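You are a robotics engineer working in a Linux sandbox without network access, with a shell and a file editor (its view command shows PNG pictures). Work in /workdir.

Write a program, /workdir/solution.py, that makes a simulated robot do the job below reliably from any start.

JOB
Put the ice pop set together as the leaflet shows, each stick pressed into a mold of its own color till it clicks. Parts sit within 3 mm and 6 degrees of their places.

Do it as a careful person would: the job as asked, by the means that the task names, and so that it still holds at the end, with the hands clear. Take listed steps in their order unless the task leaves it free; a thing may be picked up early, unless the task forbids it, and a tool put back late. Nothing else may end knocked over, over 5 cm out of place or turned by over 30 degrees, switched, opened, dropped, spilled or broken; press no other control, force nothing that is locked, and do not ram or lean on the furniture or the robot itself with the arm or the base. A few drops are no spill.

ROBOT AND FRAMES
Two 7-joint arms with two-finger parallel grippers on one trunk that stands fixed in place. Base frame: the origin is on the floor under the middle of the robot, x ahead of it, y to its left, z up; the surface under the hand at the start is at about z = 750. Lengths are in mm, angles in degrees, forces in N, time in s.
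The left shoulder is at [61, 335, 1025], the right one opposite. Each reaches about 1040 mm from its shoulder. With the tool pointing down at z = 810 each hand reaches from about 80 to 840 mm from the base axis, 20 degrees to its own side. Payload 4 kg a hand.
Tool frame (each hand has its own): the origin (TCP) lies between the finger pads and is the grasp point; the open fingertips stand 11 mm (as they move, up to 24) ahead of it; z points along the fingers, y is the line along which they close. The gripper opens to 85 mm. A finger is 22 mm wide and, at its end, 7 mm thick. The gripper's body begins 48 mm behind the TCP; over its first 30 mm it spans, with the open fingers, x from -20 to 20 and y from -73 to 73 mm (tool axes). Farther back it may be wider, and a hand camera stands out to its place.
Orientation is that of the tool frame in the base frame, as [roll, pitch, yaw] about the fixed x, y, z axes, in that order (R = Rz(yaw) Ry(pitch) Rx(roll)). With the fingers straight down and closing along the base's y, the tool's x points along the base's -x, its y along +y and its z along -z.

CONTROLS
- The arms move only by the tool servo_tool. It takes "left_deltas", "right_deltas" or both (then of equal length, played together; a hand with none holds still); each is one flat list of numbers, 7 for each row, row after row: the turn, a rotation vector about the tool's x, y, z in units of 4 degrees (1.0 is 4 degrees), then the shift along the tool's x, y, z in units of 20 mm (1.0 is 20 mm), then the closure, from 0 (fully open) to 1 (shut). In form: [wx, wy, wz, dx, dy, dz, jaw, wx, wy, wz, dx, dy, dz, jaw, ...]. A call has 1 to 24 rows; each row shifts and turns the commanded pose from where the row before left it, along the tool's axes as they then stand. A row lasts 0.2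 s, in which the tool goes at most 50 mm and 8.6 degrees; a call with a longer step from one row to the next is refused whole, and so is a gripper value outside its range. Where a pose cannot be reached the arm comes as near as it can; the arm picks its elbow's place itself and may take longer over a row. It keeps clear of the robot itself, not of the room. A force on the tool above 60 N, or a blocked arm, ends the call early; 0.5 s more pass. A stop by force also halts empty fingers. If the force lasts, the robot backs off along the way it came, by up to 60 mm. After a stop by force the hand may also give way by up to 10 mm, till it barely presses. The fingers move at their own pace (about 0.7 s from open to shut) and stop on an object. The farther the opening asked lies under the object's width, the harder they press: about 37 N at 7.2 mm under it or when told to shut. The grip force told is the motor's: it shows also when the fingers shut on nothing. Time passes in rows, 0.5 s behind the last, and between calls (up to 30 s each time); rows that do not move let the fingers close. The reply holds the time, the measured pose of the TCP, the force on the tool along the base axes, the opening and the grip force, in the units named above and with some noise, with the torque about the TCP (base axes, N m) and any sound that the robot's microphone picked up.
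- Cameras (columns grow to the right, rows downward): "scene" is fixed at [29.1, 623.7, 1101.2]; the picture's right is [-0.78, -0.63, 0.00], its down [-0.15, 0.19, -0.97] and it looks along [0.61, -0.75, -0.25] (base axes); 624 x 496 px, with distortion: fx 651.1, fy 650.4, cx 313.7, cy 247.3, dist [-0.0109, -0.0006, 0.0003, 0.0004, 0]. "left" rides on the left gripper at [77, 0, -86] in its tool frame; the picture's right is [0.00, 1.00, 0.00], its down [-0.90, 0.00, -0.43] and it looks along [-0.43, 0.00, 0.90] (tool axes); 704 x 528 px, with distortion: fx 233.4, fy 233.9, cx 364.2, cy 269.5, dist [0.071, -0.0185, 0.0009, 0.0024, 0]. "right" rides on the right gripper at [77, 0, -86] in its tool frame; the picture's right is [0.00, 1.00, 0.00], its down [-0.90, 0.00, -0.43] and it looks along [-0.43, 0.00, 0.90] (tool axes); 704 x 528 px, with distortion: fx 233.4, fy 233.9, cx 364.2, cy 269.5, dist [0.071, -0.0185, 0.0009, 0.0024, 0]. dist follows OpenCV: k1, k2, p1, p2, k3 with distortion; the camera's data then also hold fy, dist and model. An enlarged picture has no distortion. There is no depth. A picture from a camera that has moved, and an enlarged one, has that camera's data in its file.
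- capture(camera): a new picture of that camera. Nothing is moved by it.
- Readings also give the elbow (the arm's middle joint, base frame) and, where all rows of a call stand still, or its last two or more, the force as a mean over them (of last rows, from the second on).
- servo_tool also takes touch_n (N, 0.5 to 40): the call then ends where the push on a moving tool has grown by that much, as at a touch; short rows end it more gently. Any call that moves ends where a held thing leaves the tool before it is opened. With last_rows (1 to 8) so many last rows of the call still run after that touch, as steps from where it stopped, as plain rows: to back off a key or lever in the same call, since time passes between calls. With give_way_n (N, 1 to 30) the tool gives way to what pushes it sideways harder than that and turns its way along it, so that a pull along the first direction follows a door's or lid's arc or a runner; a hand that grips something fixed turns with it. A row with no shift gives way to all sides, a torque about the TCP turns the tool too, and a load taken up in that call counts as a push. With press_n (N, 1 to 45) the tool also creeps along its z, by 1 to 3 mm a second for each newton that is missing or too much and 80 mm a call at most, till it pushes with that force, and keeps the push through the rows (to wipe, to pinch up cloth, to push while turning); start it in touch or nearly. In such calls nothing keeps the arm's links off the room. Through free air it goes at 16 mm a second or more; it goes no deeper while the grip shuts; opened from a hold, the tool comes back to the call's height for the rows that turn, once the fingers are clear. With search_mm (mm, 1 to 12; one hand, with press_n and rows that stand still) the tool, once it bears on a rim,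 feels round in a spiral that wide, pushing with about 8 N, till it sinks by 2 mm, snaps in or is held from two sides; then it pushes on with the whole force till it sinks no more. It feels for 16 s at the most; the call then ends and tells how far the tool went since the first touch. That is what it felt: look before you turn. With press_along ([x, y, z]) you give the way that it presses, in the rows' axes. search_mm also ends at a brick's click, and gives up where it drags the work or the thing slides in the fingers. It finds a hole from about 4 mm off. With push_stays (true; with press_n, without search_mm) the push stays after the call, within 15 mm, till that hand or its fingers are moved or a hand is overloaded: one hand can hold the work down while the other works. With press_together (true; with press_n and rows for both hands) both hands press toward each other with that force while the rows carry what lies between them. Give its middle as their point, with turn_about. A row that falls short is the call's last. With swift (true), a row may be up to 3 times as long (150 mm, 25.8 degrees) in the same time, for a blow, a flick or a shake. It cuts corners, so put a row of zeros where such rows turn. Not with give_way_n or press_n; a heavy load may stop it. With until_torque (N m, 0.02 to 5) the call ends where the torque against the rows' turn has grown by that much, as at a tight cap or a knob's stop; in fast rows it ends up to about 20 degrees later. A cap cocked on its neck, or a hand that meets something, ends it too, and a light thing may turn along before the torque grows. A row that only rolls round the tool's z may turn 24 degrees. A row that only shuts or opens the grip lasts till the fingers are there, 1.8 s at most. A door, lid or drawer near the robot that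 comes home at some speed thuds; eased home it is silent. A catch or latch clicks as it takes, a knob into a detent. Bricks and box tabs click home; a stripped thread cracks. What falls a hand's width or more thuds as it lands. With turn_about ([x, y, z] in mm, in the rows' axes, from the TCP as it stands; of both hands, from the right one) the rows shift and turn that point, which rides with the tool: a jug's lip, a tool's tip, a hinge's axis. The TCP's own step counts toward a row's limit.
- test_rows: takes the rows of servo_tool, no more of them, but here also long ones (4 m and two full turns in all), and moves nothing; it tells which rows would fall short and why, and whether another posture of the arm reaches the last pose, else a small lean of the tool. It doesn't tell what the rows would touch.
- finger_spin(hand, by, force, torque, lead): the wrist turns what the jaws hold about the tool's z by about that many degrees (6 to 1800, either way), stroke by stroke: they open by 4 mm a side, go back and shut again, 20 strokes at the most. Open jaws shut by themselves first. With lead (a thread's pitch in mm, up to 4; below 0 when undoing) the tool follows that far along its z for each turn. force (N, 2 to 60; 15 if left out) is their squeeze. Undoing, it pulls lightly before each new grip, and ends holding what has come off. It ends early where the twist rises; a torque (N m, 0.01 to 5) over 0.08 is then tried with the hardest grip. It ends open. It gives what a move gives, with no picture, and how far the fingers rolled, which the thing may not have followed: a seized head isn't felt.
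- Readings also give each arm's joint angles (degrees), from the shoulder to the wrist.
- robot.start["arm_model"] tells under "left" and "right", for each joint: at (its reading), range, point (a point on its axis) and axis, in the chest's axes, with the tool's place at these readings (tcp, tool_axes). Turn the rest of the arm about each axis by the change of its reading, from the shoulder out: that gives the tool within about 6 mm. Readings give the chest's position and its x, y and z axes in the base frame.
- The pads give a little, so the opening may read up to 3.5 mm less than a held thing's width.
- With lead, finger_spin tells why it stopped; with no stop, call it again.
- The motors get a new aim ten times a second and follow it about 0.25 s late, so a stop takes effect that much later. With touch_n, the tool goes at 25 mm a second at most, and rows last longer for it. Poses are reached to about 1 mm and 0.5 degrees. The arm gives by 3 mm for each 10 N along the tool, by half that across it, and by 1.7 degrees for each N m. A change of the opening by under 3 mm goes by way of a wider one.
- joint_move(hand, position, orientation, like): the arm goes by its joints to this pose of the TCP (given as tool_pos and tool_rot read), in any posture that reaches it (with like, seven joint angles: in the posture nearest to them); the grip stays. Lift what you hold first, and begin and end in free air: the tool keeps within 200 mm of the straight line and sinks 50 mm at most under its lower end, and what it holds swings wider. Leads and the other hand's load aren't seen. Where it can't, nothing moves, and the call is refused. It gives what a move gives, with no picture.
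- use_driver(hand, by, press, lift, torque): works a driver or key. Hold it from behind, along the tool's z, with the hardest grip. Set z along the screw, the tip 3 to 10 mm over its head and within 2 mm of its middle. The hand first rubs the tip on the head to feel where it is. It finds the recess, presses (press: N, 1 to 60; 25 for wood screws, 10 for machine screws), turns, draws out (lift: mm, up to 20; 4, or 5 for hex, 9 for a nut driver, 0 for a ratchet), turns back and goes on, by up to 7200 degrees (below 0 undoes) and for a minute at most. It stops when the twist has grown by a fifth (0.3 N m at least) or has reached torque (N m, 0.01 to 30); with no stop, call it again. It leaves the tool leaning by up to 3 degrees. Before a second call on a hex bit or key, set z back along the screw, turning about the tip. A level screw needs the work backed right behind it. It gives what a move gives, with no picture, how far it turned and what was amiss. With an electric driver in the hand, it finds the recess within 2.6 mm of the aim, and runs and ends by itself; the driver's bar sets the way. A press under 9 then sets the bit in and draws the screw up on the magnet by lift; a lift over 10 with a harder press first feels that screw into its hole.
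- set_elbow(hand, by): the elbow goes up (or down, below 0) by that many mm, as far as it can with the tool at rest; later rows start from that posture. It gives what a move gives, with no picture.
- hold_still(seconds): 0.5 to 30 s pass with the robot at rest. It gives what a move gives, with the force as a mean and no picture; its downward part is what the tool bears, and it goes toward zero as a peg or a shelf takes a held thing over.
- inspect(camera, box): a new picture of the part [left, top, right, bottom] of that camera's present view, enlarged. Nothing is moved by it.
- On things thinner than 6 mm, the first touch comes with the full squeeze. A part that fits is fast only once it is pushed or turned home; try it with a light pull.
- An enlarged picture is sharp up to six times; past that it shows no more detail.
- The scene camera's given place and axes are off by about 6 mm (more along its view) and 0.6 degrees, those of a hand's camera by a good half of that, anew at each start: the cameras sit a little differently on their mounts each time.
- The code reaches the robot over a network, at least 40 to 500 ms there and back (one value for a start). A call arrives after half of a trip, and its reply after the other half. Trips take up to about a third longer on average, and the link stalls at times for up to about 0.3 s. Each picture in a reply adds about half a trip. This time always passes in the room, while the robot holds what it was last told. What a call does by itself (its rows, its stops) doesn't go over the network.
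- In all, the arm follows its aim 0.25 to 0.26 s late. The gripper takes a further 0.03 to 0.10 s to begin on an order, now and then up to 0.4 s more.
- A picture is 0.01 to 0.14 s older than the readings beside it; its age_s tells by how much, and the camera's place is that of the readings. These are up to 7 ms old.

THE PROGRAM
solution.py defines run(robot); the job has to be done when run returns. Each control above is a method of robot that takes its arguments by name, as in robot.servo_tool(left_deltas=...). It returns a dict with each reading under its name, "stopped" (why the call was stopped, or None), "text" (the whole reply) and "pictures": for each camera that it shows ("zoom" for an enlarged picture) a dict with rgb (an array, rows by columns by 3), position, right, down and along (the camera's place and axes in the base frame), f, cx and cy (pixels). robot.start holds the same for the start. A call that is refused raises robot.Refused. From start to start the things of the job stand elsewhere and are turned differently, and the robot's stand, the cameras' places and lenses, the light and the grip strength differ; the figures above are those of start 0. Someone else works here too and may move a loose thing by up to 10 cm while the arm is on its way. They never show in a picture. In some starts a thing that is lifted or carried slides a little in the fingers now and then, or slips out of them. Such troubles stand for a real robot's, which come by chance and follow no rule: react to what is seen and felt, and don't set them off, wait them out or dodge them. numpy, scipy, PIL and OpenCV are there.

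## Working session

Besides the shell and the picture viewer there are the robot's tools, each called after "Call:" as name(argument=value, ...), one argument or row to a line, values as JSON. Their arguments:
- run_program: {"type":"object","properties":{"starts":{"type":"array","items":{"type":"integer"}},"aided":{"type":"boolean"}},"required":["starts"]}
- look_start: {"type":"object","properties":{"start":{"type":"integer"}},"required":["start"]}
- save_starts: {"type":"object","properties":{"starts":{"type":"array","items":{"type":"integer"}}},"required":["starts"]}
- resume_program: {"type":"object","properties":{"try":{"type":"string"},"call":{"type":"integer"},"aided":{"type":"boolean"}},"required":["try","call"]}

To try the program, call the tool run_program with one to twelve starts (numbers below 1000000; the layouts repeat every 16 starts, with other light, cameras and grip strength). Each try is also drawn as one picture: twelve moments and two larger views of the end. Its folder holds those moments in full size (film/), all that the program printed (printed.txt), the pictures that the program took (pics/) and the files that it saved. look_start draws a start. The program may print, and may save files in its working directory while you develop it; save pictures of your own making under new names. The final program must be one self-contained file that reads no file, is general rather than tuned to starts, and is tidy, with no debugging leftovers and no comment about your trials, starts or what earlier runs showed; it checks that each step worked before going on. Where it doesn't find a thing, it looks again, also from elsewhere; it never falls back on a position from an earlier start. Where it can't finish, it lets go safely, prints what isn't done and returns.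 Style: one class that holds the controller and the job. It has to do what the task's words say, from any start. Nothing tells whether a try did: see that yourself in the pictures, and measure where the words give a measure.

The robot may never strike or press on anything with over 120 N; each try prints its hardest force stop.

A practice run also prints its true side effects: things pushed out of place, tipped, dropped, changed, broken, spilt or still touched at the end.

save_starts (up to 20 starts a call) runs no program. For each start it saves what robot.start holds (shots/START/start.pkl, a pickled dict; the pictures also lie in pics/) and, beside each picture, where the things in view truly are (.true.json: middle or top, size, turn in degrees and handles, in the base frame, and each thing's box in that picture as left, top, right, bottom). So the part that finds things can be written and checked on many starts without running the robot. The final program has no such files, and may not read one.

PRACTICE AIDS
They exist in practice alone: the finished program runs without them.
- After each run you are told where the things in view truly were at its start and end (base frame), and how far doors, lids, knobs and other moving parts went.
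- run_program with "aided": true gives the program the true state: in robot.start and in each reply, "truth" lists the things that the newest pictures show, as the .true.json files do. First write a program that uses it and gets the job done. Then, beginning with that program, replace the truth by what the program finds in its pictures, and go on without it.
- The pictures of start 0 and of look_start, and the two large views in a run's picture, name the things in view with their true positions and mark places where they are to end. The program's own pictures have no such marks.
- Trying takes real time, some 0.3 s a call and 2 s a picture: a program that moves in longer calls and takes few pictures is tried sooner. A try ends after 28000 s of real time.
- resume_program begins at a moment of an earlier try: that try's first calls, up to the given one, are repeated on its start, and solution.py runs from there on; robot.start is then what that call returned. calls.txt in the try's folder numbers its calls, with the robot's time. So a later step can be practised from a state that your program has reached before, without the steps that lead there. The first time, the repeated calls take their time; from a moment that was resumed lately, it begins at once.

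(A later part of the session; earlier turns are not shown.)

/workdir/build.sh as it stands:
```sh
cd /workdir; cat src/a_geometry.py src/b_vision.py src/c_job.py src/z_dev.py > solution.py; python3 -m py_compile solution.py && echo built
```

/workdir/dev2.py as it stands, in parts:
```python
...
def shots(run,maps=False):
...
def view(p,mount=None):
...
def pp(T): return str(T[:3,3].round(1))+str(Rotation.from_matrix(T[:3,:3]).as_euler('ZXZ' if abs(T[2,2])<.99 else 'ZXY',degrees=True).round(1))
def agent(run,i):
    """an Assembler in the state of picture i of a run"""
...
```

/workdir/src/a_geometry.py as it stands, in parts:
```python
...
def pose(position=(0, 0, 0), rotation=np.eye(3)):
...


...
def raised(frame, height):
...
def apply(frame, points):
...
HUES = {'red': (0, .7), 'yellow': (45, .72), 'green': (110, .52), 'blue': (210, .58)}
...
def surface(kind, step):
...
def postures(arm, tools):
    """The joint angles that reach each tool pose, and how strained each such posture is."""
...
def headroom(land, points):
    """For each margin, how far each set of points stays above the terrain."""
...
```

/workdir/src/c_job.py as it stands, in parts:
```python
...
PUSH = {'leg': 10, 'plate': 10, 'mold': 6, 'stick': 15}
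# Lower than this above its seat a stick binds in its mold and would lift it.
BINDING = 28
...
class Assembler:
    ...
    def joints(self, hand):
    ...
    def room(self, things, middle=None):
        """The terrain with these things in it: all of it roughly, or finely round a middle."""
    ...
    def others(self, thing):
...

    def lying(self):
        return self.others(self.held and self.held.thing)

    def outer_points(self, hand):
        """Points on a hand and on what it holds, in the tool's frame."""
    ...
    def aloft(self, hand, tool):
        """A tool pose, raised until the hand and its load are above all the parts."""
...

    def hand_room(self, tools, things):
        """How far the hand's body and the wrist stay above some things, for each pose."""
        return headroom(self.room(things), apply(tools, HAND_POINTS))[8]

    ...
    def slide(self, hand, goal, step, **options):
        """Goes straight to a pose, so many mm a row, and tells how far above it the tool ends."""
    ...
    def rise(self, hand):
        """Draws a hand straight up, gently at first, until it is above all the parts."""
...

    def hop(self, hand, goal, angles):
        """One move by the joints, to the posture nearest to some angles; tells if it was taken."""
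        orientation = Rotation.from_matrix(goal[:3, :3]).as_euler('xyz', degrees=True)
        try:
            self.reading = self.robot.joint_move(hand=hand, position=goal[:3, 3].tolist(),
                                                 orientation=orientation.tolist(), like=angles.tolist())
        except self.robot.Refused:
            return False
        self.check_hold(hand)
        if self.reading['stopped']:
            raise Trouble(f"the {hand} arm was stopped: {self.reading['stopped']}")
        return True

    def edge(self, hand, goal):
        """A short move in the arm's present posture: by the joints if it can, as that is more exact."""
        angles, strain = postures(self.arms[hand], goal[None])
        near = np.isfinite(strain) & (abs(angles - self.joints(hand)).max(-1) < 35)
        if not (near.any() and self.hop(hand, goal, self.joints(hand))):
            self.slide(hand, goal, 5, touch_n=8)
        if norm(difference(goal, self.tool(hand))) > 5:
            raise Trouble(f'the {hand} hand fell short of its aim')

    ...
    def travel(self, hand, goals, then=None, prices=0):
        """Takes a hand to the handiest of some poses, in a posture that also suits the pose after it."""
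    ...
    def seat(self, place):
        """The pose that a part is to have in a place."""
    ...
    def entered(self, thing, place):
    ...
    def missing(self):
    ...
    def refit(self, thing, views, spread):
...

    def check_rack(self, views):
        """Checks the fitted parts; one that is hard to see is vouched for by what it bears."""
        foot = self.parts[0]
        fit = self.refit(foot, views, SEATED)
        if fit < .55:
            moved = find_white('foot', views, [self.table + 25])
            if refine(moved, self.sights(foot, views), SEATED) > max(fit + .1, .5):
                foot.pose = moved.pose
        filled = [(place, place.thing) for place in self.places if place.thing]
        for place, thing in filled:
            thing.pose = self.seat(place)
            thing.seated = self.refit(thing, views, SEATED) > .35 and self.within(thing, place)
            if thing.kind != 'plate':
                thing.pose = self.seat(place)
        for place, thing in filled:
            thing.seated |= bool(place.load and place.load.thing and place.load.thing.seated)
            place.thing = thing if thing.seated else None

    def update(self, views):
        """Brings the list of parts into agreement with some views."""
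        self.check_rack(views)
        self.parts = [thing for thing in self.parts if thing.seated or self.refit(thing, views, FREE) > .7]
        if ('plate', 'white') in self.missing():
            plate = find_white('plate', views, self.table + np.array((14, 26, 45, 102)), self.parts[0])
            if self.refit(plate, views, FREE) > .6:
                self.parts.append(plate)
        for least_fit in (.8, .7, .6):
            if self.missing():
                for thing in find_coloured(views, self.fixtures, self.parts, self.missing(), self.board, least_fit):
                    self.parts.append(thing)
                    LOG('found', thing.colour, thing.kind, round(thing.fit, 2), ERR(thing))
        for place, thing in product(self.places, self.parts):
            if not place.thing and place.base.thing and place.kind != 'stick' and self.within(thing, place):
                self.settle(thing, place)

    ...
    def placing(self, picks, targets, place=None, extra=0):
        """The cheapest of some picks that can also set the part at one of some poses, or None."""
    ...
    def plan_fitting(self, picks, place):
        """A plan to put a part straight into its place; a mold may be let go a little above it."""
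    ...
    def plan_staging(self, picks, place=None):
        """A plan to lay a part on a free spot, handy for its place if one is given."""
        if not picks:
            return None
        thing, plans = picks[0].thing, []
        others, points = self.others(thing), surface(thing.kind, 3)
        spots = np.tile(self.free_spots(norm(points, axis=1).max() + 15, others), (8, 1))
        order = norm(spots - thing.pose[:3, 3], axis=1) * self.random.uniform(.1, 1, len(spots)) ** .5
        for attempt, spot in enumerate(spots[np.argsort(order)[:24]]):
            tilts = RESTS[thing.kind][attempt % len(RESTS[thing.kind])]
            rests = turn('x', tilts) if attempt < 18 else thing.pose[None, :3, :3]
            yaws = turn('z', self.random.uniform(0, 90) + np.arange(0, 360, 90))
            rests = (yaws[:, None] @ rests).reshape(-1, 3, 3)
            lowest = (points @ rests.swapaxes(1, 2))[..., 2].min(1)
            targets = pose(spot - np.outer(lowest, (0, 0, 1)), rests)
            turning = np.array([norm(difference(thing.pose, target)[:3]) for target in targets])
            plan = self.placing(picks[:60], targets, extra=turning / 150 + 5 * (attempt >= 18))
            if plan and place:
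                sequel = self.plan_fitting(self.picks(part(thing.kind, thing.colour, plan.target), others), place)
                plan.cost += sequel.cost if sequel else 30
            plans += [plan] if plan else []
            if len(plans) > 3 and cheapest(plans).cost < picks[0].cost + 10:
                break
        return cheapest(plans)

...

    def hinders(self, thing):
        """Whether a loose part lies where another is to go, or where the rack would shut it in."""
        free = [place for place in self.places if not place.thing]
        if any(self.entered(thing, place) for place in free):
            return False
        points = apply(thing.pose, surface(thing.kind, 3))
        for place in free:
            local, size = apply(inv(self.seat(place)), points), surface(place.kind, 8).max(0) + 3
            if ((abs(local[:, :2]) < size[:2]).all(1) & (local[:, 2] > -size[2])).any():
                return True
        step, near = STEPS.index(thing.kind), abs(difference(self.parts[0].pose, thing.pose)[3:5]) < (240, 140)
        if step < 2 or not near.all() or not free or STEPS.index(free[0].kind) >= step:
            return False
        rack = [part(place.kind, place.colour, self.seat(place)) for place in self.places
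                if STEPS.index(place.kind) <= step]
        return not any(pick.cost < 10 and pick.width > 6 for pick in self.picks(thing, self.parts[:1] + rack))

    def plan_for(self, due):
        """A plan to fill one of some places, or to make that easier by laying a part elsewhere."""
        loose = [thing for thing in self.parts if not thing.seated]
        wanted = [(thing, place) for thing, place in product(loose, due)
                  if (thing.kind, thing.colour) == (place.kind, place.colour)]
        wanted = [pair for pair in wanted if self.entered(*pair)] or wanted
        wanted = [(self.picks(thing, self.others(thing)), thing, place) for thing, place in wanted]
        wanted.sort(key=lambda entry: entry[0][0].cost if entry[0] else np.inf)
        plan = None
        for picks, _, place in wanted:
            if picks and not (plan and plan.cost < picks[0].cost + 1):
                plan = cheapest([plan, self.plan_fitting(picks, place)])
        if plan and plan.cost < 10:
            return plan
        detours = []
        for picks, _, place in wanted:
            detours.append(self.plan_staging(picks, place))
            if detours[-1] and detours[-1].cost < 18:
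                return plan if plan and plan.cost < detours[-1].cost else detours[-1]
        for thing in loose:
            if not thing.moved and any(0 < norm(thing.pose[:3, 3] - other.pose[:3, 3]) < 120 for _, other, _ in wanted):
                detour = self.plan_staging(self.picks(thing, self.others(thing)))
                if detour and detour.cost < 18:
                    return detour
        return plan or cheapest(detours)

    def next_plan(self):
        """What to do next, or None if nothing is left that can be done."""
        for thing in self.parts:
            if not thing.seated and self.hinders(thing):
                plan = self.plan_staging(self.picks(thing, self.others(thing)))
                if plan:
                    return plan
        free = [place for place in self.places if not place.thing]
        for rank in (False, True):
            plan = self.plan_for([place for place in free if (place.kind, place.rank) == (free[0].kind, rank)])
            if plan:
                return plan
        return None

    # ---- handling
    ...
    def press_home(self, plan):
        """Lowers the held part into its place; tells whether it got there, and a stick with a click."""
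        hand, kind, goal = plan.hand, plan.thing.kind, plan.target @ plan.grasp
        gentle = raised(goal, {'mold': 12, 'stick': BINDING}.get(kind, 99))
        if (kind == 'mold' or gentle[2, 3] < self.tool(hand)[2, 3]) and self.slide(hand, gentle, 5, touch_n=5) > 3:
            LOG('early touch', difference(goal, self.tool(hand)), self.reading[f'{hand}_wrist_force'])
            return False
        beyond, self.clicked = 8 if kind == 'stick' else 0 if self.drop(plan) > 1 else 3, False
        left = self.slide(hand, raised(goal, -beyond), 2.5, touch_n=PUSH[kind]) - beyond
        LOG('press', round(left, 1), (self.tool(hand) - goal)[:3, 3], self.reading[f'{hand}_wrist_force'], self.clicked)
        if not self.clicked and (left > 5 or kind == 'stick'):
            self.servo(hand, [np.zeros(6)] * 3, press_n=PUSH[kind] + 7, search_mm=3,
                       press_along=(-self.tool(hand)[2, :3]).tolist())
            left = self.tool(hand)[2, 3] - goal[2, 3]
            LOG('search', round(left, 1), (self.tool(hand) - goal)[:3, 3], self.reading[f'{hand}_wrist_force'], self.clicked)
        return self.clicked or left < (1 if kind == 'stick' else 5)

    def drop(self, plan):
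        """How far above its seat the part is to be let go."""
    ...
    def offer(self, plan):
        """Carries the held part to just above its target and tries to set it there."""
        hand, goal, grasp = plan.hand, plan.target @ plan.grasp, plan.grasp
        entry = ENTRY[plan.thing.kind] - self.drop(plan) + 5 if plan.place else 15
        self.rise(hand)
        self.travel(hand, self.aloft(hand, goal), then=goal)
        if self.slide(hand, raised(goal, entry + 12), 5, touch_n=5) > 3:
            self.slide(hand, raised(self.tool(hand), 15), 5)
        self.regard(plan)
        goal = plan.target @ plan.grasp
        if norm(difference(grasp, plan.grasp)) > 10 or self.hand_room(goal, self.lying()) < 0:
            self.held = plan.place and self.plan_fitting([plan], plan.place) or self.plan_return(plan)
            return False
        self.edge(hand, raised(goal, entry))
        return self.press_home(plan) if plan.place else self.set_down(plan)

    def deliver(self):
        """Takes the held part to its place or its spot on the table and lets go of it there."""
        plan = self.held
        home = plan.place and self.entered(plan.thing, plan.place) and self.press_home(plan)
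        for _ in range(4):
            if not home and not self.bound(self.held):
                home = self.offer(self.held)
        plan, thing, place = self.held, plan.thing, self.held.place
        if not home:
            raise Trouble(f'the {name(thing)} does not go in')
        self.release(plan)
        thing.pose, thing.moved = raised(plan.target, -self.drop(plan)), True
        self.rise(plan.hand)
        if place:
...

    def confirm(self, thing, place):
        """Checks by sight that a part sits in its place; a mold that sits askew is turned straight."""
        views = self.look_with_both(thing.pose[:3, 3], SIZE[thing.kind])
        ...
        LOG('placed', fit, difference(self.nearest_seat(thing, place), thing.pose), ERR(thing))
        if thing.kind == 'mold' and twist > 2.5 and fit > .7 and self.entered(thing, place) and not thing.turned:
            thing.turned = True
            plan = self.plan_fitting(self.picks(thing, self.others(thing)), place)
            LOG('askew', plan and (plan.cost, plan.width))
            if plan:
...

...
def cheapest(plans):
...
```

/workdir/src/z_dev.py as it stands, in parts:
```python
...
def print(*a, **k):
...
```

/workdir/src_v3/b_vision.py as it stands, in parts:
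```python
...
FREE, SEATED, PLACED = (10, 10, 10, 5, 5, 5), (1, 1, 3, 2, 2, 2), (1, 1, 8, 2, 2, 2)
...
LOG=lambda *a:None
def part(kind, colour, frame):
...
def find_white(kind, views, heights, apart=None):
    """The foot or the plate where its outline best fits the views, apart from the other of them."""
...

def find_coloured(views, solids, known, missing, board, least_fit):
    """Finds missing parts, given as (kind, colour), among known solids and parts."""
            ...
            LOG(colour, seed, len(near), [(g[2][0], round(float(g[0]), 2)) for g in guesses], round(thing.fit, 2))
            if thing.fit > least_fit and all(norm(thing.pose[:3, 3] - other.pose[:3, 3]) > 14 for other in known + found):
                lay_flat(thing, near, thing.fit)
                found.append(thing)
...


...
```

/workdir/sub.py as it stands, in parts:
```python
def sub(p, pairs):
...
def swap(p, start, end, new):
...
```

```bash
cd /workdir; cat > e.py <<'E'
from sub import *
swap('src/c_job.py',"    def check_rack(self, views):","        filled = [(place, place.thing)",'''    def fit_rack(self, frame, views):
        """Sets the foot at a pose with all that is fitted on it, and tells how well it fits there."""
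        foot = self.parts[0]
        foot.pose = frame
        for place in self.places:
            if place.thing:
                place.thing.pose = self.seat(place)
        return self.refit(foot, views, SEATED)

    def check_rack(self, views):
        """Checks the fitted parts; one that is hard to see is vouched for by what it bears."""
        if self.fit_rack(self.parts[0].pose, views) < .55:
            frames = [self.parts[0].pose, find_white('foot', views, [self.table + 25]).pose,
                      raised(find_white('plate', views, [self.table + 102]).pose, -77)]
            fits = [self.fit_rack(frame, views) for frame in frames]
            best = np.argmax([max(fits[0] + .1, .5), *fits[1:]])
            self.fit_rack(frames[best], views)
''')
sub('src/c_job.py',[
("""        for least_fit in (.8, .7, .6):
""","""        # Of a mold that has dropped into a hole, little more than the rim shows.
        for place, colour in product(self.places, HUES):
            if place.kind == 'mold' and place.base.thing and ('mold', colour) in self.missing():
                thing = part('mold', colour, self.seat(place))
                if is_new(thing, self.parts) and self.refit(thing, views, PLACED) > .7:
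                    self.parts.append(thing)
        for least_fit in (.8, .7, .6):
"""),
("""    def lying(self):
""","""    def loose(self):
        return [thing for thing in self.parts if not thing.seated]

    def lying(self):
"""),
("""    def hand_room(self, tools, things):
""","""    def inward(self, points):
        \"\"\"The shift that takes each point to where a dropped part would not bounce off the table.\"\"\"
        offset = points - self.board[:3, 3]
        return np.clip(offset, (-160, -360, -np.inf), (np.inf, 400, np.inf)) - offset

    def hand_room(self, tools, things):
"""),
("""    def hop(self, hand, goal, angles):
""","""    def draw_in(self, hand):
        \"\"\"Carries a part that lay near the table's edge inward, low over the table, if there is room.\"\"\"
        tool, land, points = self.tool(hand), self.room(self.lying()), self.outer_points(hand)
        for share, height in product((1, .6), (30, 55, 80)):
            shift = share * self.inward(tool[:3, 3])
            path = pose(np.linspace(0 * shift, shift, 12)) @ raised(tool, height)
            if (norm(shift) > 25 and headroom(land, apply(path, points))[8].min() > 12
                    and self.within_reach(hand, self.aloft(hand, path[-1]), 45)):
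                LOG('draw in', shift, height)
                self.slide(hand, path[0], 6)
                self.slide(hand, path[-1], 12)
                return

    def within_reach(self, hand, goal, change):
        \"\"\"Whether the arm reaches a pose with no joint turned by more than some degrees.\"\"\"
        angles, strain = postures(self.arms[hand], goal[None])
        return (np.isfinite(strain) & (abs(angles - self.joints(hand)).max(-1) < change)).any()

    def hop(self, hand, goal, angles):
"""),
("""        angles, strain = postures(self.arms[hand], goal[None])
        near = np.isfinite(strain) & (abs(angles - self.joints(hand)).max(-1) < 35)
        if not (near.any() and self.hop(hand, goal, self.joints(hand))):
""","""        if not (self.within_reach(hand, goal, 35) and self.hop(hand, goal, self.joints(hand))):
"""),
("""        order = norm(spots - thing.pose[:3, 3], axis=1) * self.random.uniform(.1, 1, len(spots)) ** .5
""","""        order = norm(spots - thing.pose[:3, 3], axis=1) + 3 * norm(self.inward(spots), axis=1)
        order *= self.random.uniform(.1, 1, len(spots)) ** .5
"""),
("""            plan = self.placing(picks[:60], targets, extra=turning / 150 + 5 * (attempt >= 18))
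""","""            price = norm(self.inward(spot)) / 40 + 5 * (attempt >= 18)
            plan = self.placing(picks[:60], targets, extra=turning / 150 + price)
"""),
("""    def hinders(self, thing):
""","""    def blocks(self, thing, place):
        \"\"\"Whether a part lies in a place or above it.\"\"\"
        local = apply(inv(self.seat(place)) @ thing.pose, surface(thing.kind, 3))
        size = surface(place.kind, 8).max(0) + 3
        return ((abs(local[:, :2]) < size[:2]).all(1) & (local[:, 2] > -size[2])).any()

    def suits(self, thing, place):
        \"\"\"Whether a part belongs in a place and no other part is in its way there.\"\"\"
        return (thing.kind, thing.colour) == (place.kind, place.colour) and not any(
            self.blocks(other, place) for other in self.loose() if other is not thing)

    def hinders(self, thing):
"""),
("""        points = apply(thing.pose, surface(thing.kind, 3))
        for place in free:
            local, size = apply(inv(self.seat(place)), points), surface(place.kind, 8).max(0) + 3
            if ((abs(local[:, :2]) < size[:2]).all(1) & (local[:, 2] > -size[2])).any():
                return True
""","""        if any(self.blocks(thing, place) for place in free):
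            return True
"""),
("""        loose = [thing for thing in self.parts if not thing.seated]
        wanted = [(thing, place) for thing, place in product(loose, due)
                  if (thing.kind, thing.colour) == (place.kind, place.colour)]
""","""        wanted = [pair for pair in product(self.loose(), due) if self.suits(*pair)]
"""),
("        for thing in loose:\n            if not thing.moved","        for thing in self.loose():\n            if not thing.moved"),
("""        for thing in self.parts:
            if not thing.seated and self.hinders(thing):
                plan = self.plan_staging(self.picks(thing, self.others(thing)))
                if plan:
                    return plan
        free = [place for place in self.places if not place.thing]
        for rank in (False, True):
            plan = self.plan_for([place for place in free if (place.kind, place.rank) == (free[0].kind, rank)])
            if plan:
                return plan
        return None
""","""        free = [place for place in self.places if not place.thing]
        first, later = ([place for place in free if (place.kind, place.rank) == (free[0].kind, rank)]
                        for rank in (False, True))
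        hindering = [self.picks(thing, self.others(thing)) for thing in self.loose() if self.hinders(thing)]
        for picks in sorted(filter(None, hindering), key=lambda picks: picks[0].cost):
            own = [place for place in first or later if self.suits(picks[0].thing, place)]
            plan = cheapest(self.plan_fitting(picks, place) for place in own) or self.plan_staging(picks)
            if plan:
                return plan
        return self.plan_for(first) or self.plan_for(later)
"""),
("""        gentle = raised(goal, {'mold': 12, 'stick': BINDING}.get(kind, 99))
        if (kind == 'mold' or gentle[2, 3] < self.tool(hand)[2, 3]) and self.slide(hand, gentle, 5, touch_n=5) > 3:
""","""        gentle = {'mold': 12, 'stick': min(self.tool(hand)[2, 3] - goal[2, 3], BINDING)}
        if kind in gentle and self.slide(hand, raised(goal, gentle[kind]), 5, touch_n=5) > 3:
"""),
("""        beyond, self.clicked = 8 if kind == 'stick' else 0 if self.drop(plan) > 1 else 3, False
""","""        # A part that is only being turned straight has been home already.
        self.clicked = plan.thing.turned
        beyond = 8 if kind == 'stick' else 0 if self.drop(plan) > 1 else 3
"""),
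("""        self.rise(hand)
        self.travel(hand, self.aloft(hand, goal), then=goal)
""","""        self.rise(hand)
        self.travel(hand, self.aloft(hand, goal), then=goal)
"""),
("""        home = plan.place and self.entered(plan.thing, plan.place) and self.press_home(plan)
""","""        home = plan.place and self.entered(plan.thing, plan.place) and self.press_home(plan)
        self.draw_in(plan.hand)
"""),
('''a mold that sits askew is turned straight."""''','''one that sits askew is turned straight."""'''),
("""        if thing.kind == 'mold' and twist > 2.5 and fit > .7 and self.entered(thing, place) and not thing.turned:
            thing.turned = True
            plan = self.plan_fitting(self.picks(thing, self.others(thing)), place)
""","""        if twist > TWIST[thing.kind] and fit > .6 and self.entered(thing, place) and not thing.turned:
            thing.turned = True
            picks = self.picks(thing, self.others(thing))
            plan = self.plan_fitting([pick for pick in picks if abs(pick.grasp[1, 1]) > .9] or picks, place)
"""),
("""# Lower than this above""","""# Molds and sticks have play; by more than so many degrees they may not be left askew.
TWIST = {'leg': np.inf, 'plate': np.inf, 'mold': 2.5, 'stick': 3.5}
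# Lower than this above"""),
])
sub('src/b_vision.py',[
("""            if thing.fit > least_fit and all(norm(thing.pose[:3, 3] - other.pose[:3, 3]) > 14 for other in known + found):
""","""            if thing.fit > least_fit and is_new(thing, known + found):
"""),
("""def find_coloured(""","""def is_new(thing, known):
    return all(norm(thing.pose[:3, 3] - other.pose[:3, 3]) > 14 for other in known)


def find_coloured("""),
])
E
python3 e.py; sh build.sh; cat > t15.py <<'E'
from dev2 import *
for run,i in (('015_start22',53),('015_start22',132),('015_start22',304),('015_start22',79)):
    S=shots(run);a=agent(run,i-1)
    t0=time.time();a.update([view(p) for p in S[i-12:i]])
    print(run,i,round(time.time()-t0),a.missing(),pp(a.parts[0].pose),[(t.colour[0]+t.kind[0],bool(t.seated),t.pose[:3,3].round().tolist()) for t in a.parts if t.kind!='stick' and norm((t.pose-a.parts[0].pose)[:2,3])<120])
    p=a.next_plan();print('  plan',p.thing.colour,p.thing.kind,p.thing.pose[:3,3],p.width,p.cost,p.target[:3,3],bool(p.place))
E
python3 t15.py
```

```text
built
015_start22 53 6 [] [587.5 -70.2 774.8][-89.9   0.4   0. ] [('wf', True, [588.0, -70.0, 775.0]), ('wp', True, [588.0, -69.0, 851.0]), ('bl', True, [588.0, -178.0, 810.0]), ('bl', True, [587.0, 38.0, 810.0]), ('ym', True, [620.0, -69.0, 816.0])]
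  plan red mold [677.7 287.9 805.3] 50.8 1.6671604324346507 [556.2 -69.4 815.9] True
015_start22 132 17 [] [580.9 -47.  773.6][-98.5  -0.3  -0.1] [('wf', True, [581.0, -47.0, 774.0]), ('bl', True, [565.0, -154.0, 809.0]), ('bl', True, [597.0, 60.0, 808.0]), ('wp', True, [580.0, -47.0, 852.0]), ('ym', True, [612.0, -52.0, 817.0])]
  plan red mold [804.  189.4 806.2] 50.8 2.6130573062333706 [548.9 -42.4 816.4] True
015_start22 304 57 [] [593.6 -28.5 773.3][-89.8  -0.3   0.4] [('wf', True, [594.0, -28.0, 773.0]), ('rm', True, [562.0, -28.0, 816.0]), ('gm', True, [626.0, -92.0, 817.0]), ('gm', True, [562.0, 36.0, 816.0]), ('bl', True, [594.0, -137.0, 808.0]), ('bl', True, [593.0, 79.0, 809.0]), ('wp', True, [593.0, -28.0, 852.0]), ('ym', True, [626.0, -28.0, 817.0]), ('ym', False, [601.0, 40.0, 870.0]), ('rm', False, [622.0, 40.0, 820.0])]
  plan yellow mold [600.9  39.5 870.4] 50.8 4.624762218632732 [561.8 -91.8 838.9] True
015_start22 79 21 [] [592.2 -72.2 773.2][-92.   -0.5  -0.4] [('wf', True, [592.0, -72.0, 773.0]), ('wp', False, [601.0, -74.0, 859.0]), ('rm', False, [566.0, -69.0, 828.0]), ('bl', True, [589.0, -180.0, 809.0]), ('bl', True, [596.0, 36.0, 808.0]), ('ym', False, [633.0, -74.0, 819.0])]
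  plan yellow mold [632.7 -74.4 818.9] 50.8 2.917041238324753 [758.2 -69.5 804.7] False
```

```bash
cd /workdir && ls && wc -l src/*.py && cat build.sh && cat src/z_dev.py
```

```text
__pycache__
b.py
build.sh
chk.py
dev.py
dev2.py
e.py
fitdims.py
g0.py
gr.py
lg.sh
lib0.py
lib1.py
mont.py
pics
rect.py
runs
shots
sm.py
solution.py
span.sh
src
src_v1
src_v2
src_v3
start0
sub.py
t1.py
t10.py
t11.py
t12.py
t13.py
t14.py
t15.py
t16.py
t17.py
t2.py
t3.py
t4.py
t5.py
t6.py
t7.py
t8.py
t9.py
v
v1.py
v2.py
v3.py
v4.py
v5.py
  301 src/a_geometry.py
  414 src/b_vision.py
  840 src/c_job.py
  118 src/core0.py
   60 src/z_dev.py
 1733 total
cd /workdir; cat src/a_geometry.py src/b_vision.py src/c_job.py src/z_dev.py > solution.py; python3 -m py_compile solution.py && echo built


# ---- development hooks
import pickle as _pickle, time as _time
np.set_printoptions(suppress=True, linewidth=200, precision=1)
_S = Record(shots=[], truth=[], log=None, me=None, t0=_time.time())
def LOG(*a):
    if _S.log is None: _S.log = open('log.txt', 'w')
    t = _S.me.reading['time'] if _S.me else 0
    print(f'{t:.0f} #{len(_S.shots)}', *[round(float(x), 2) if isinstance(x, (float, np.floating)) else x for x in a], file=_S.log, flush=True)
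def KEEP(self, view, picture, reply):
    _S.me = self
    new = reply.get('truth') or []
    _S.truth = new + (_S.truth if len(_S.truth) < 200 else _S.truth[:200])
    with open('shots.bin', 'ab') as f:
        _pickle.dump(dict(png=cv2.imencode('.png', picture['rgb'])[1], f=view.f, cx=view.centre[0], cy=view.centre[1], hand=view.hand, tool=view.tool, opening=self.opening(view.hand), hands=[b.astype('f4') for b in view.hands], truth=new,
            mount=self.mounts[view.hand], time=self.reading['time'], board=self.board, parts=[(t.kind, t.colour, t.pose.copy(), t.seated) for t in self.parts],
            joints={h: self.joints(h) for h in SIDES}), f)
    _S.shots.append(0)
def ERR(thing):
    for t in _S.truth:
        if thing.kind in t['name'] and (thing.colour in t['name'] or thing.kind == 'foot') and norm(thing.pose[:3, 3] - t['centre']) < 15:
            return f"err {thing.pose[:3, 3] - t['centre']} tilt {np.degrees(np.arccos(np.clip(thing.pose[2, 2], -1, 1))):.0f}/{t['tilt']}"
    return f'at {thing.pose[:3, 3]}'
_print = print
def print(*a, **k):
    if 'file' not in k: LOG('PRINT', *a)
    _print(*a, **k)
class _Proxy:
    def __init__(s, r): s._r = r; s.start = r.start; s.Refused = r.Refused
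    def __getattr__(s, n):
        f = getattr(s._r, n)
        def g(**k):
            try: r = f(**k)
            except s.Refused as e: LOG('REFUSED', n, e); raise
            extra = [l[:230] for l in r['text'].split('\n') if l and not l.startswith(('time', 'left_', 'right_', 'chest', 'right joints', 'left joints')) and 'changed by as much as was asked' not in l]
            if extra and n != 'inspect': LOG('  >', n, extra)
            return r
        return g
STRESS = 1
_travel = Assembler.travel
def _dropping(self, hand, goals, then=None, prices=0):
    if STRESS and self.holds(hand) and _S.drops < 5 and _S.rng.random() < {'leg': .45, 'plate': .4}.get(self.held.thing.kind, .2):
        _S.drops += 1; f = _S.rng.choice([0, _S.rng.random(), _S.rng.random(), 1])
        LOG('FORCED DROP', name(self.held.thing), f)
        if f:
            T = self.tool(hand); mid = T @ motion(f * difference(T, goals))
            try: _travel(self, hand, self.aloft(hand, mid))
            except Trouble: pass
        self.reading = self.robot.servo_tool(**{f'{hand}_deltas': [0] * 6 + [float(max(0, 1 - (self.held.width + 14) / 85))]})
        self.reading = self.robot.servo_tool(**{f'{hand}_deltas': [0] * 6 + [1]})
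        self.check_hold(hand)
    return _travel(self, hand, goals, then, prices)
Assembler.travel = _dropping
def run(robot):
    _S.drops, _S.rng = 0, np.random.default_rng(int(abs(robot.start['pictures']['scene']['position']).sum() * 10))
    a = Assembler(_Proxy(robot)); _S.me = a
    a.run()
    import resource
    LOG('END wall', round(_time.time() - _S.t0), 'cpu', round(_time.process_time()), 'MB', resource.getrusage(resource.RUSAGE_SELF).ru_maxrss // 1024)
```

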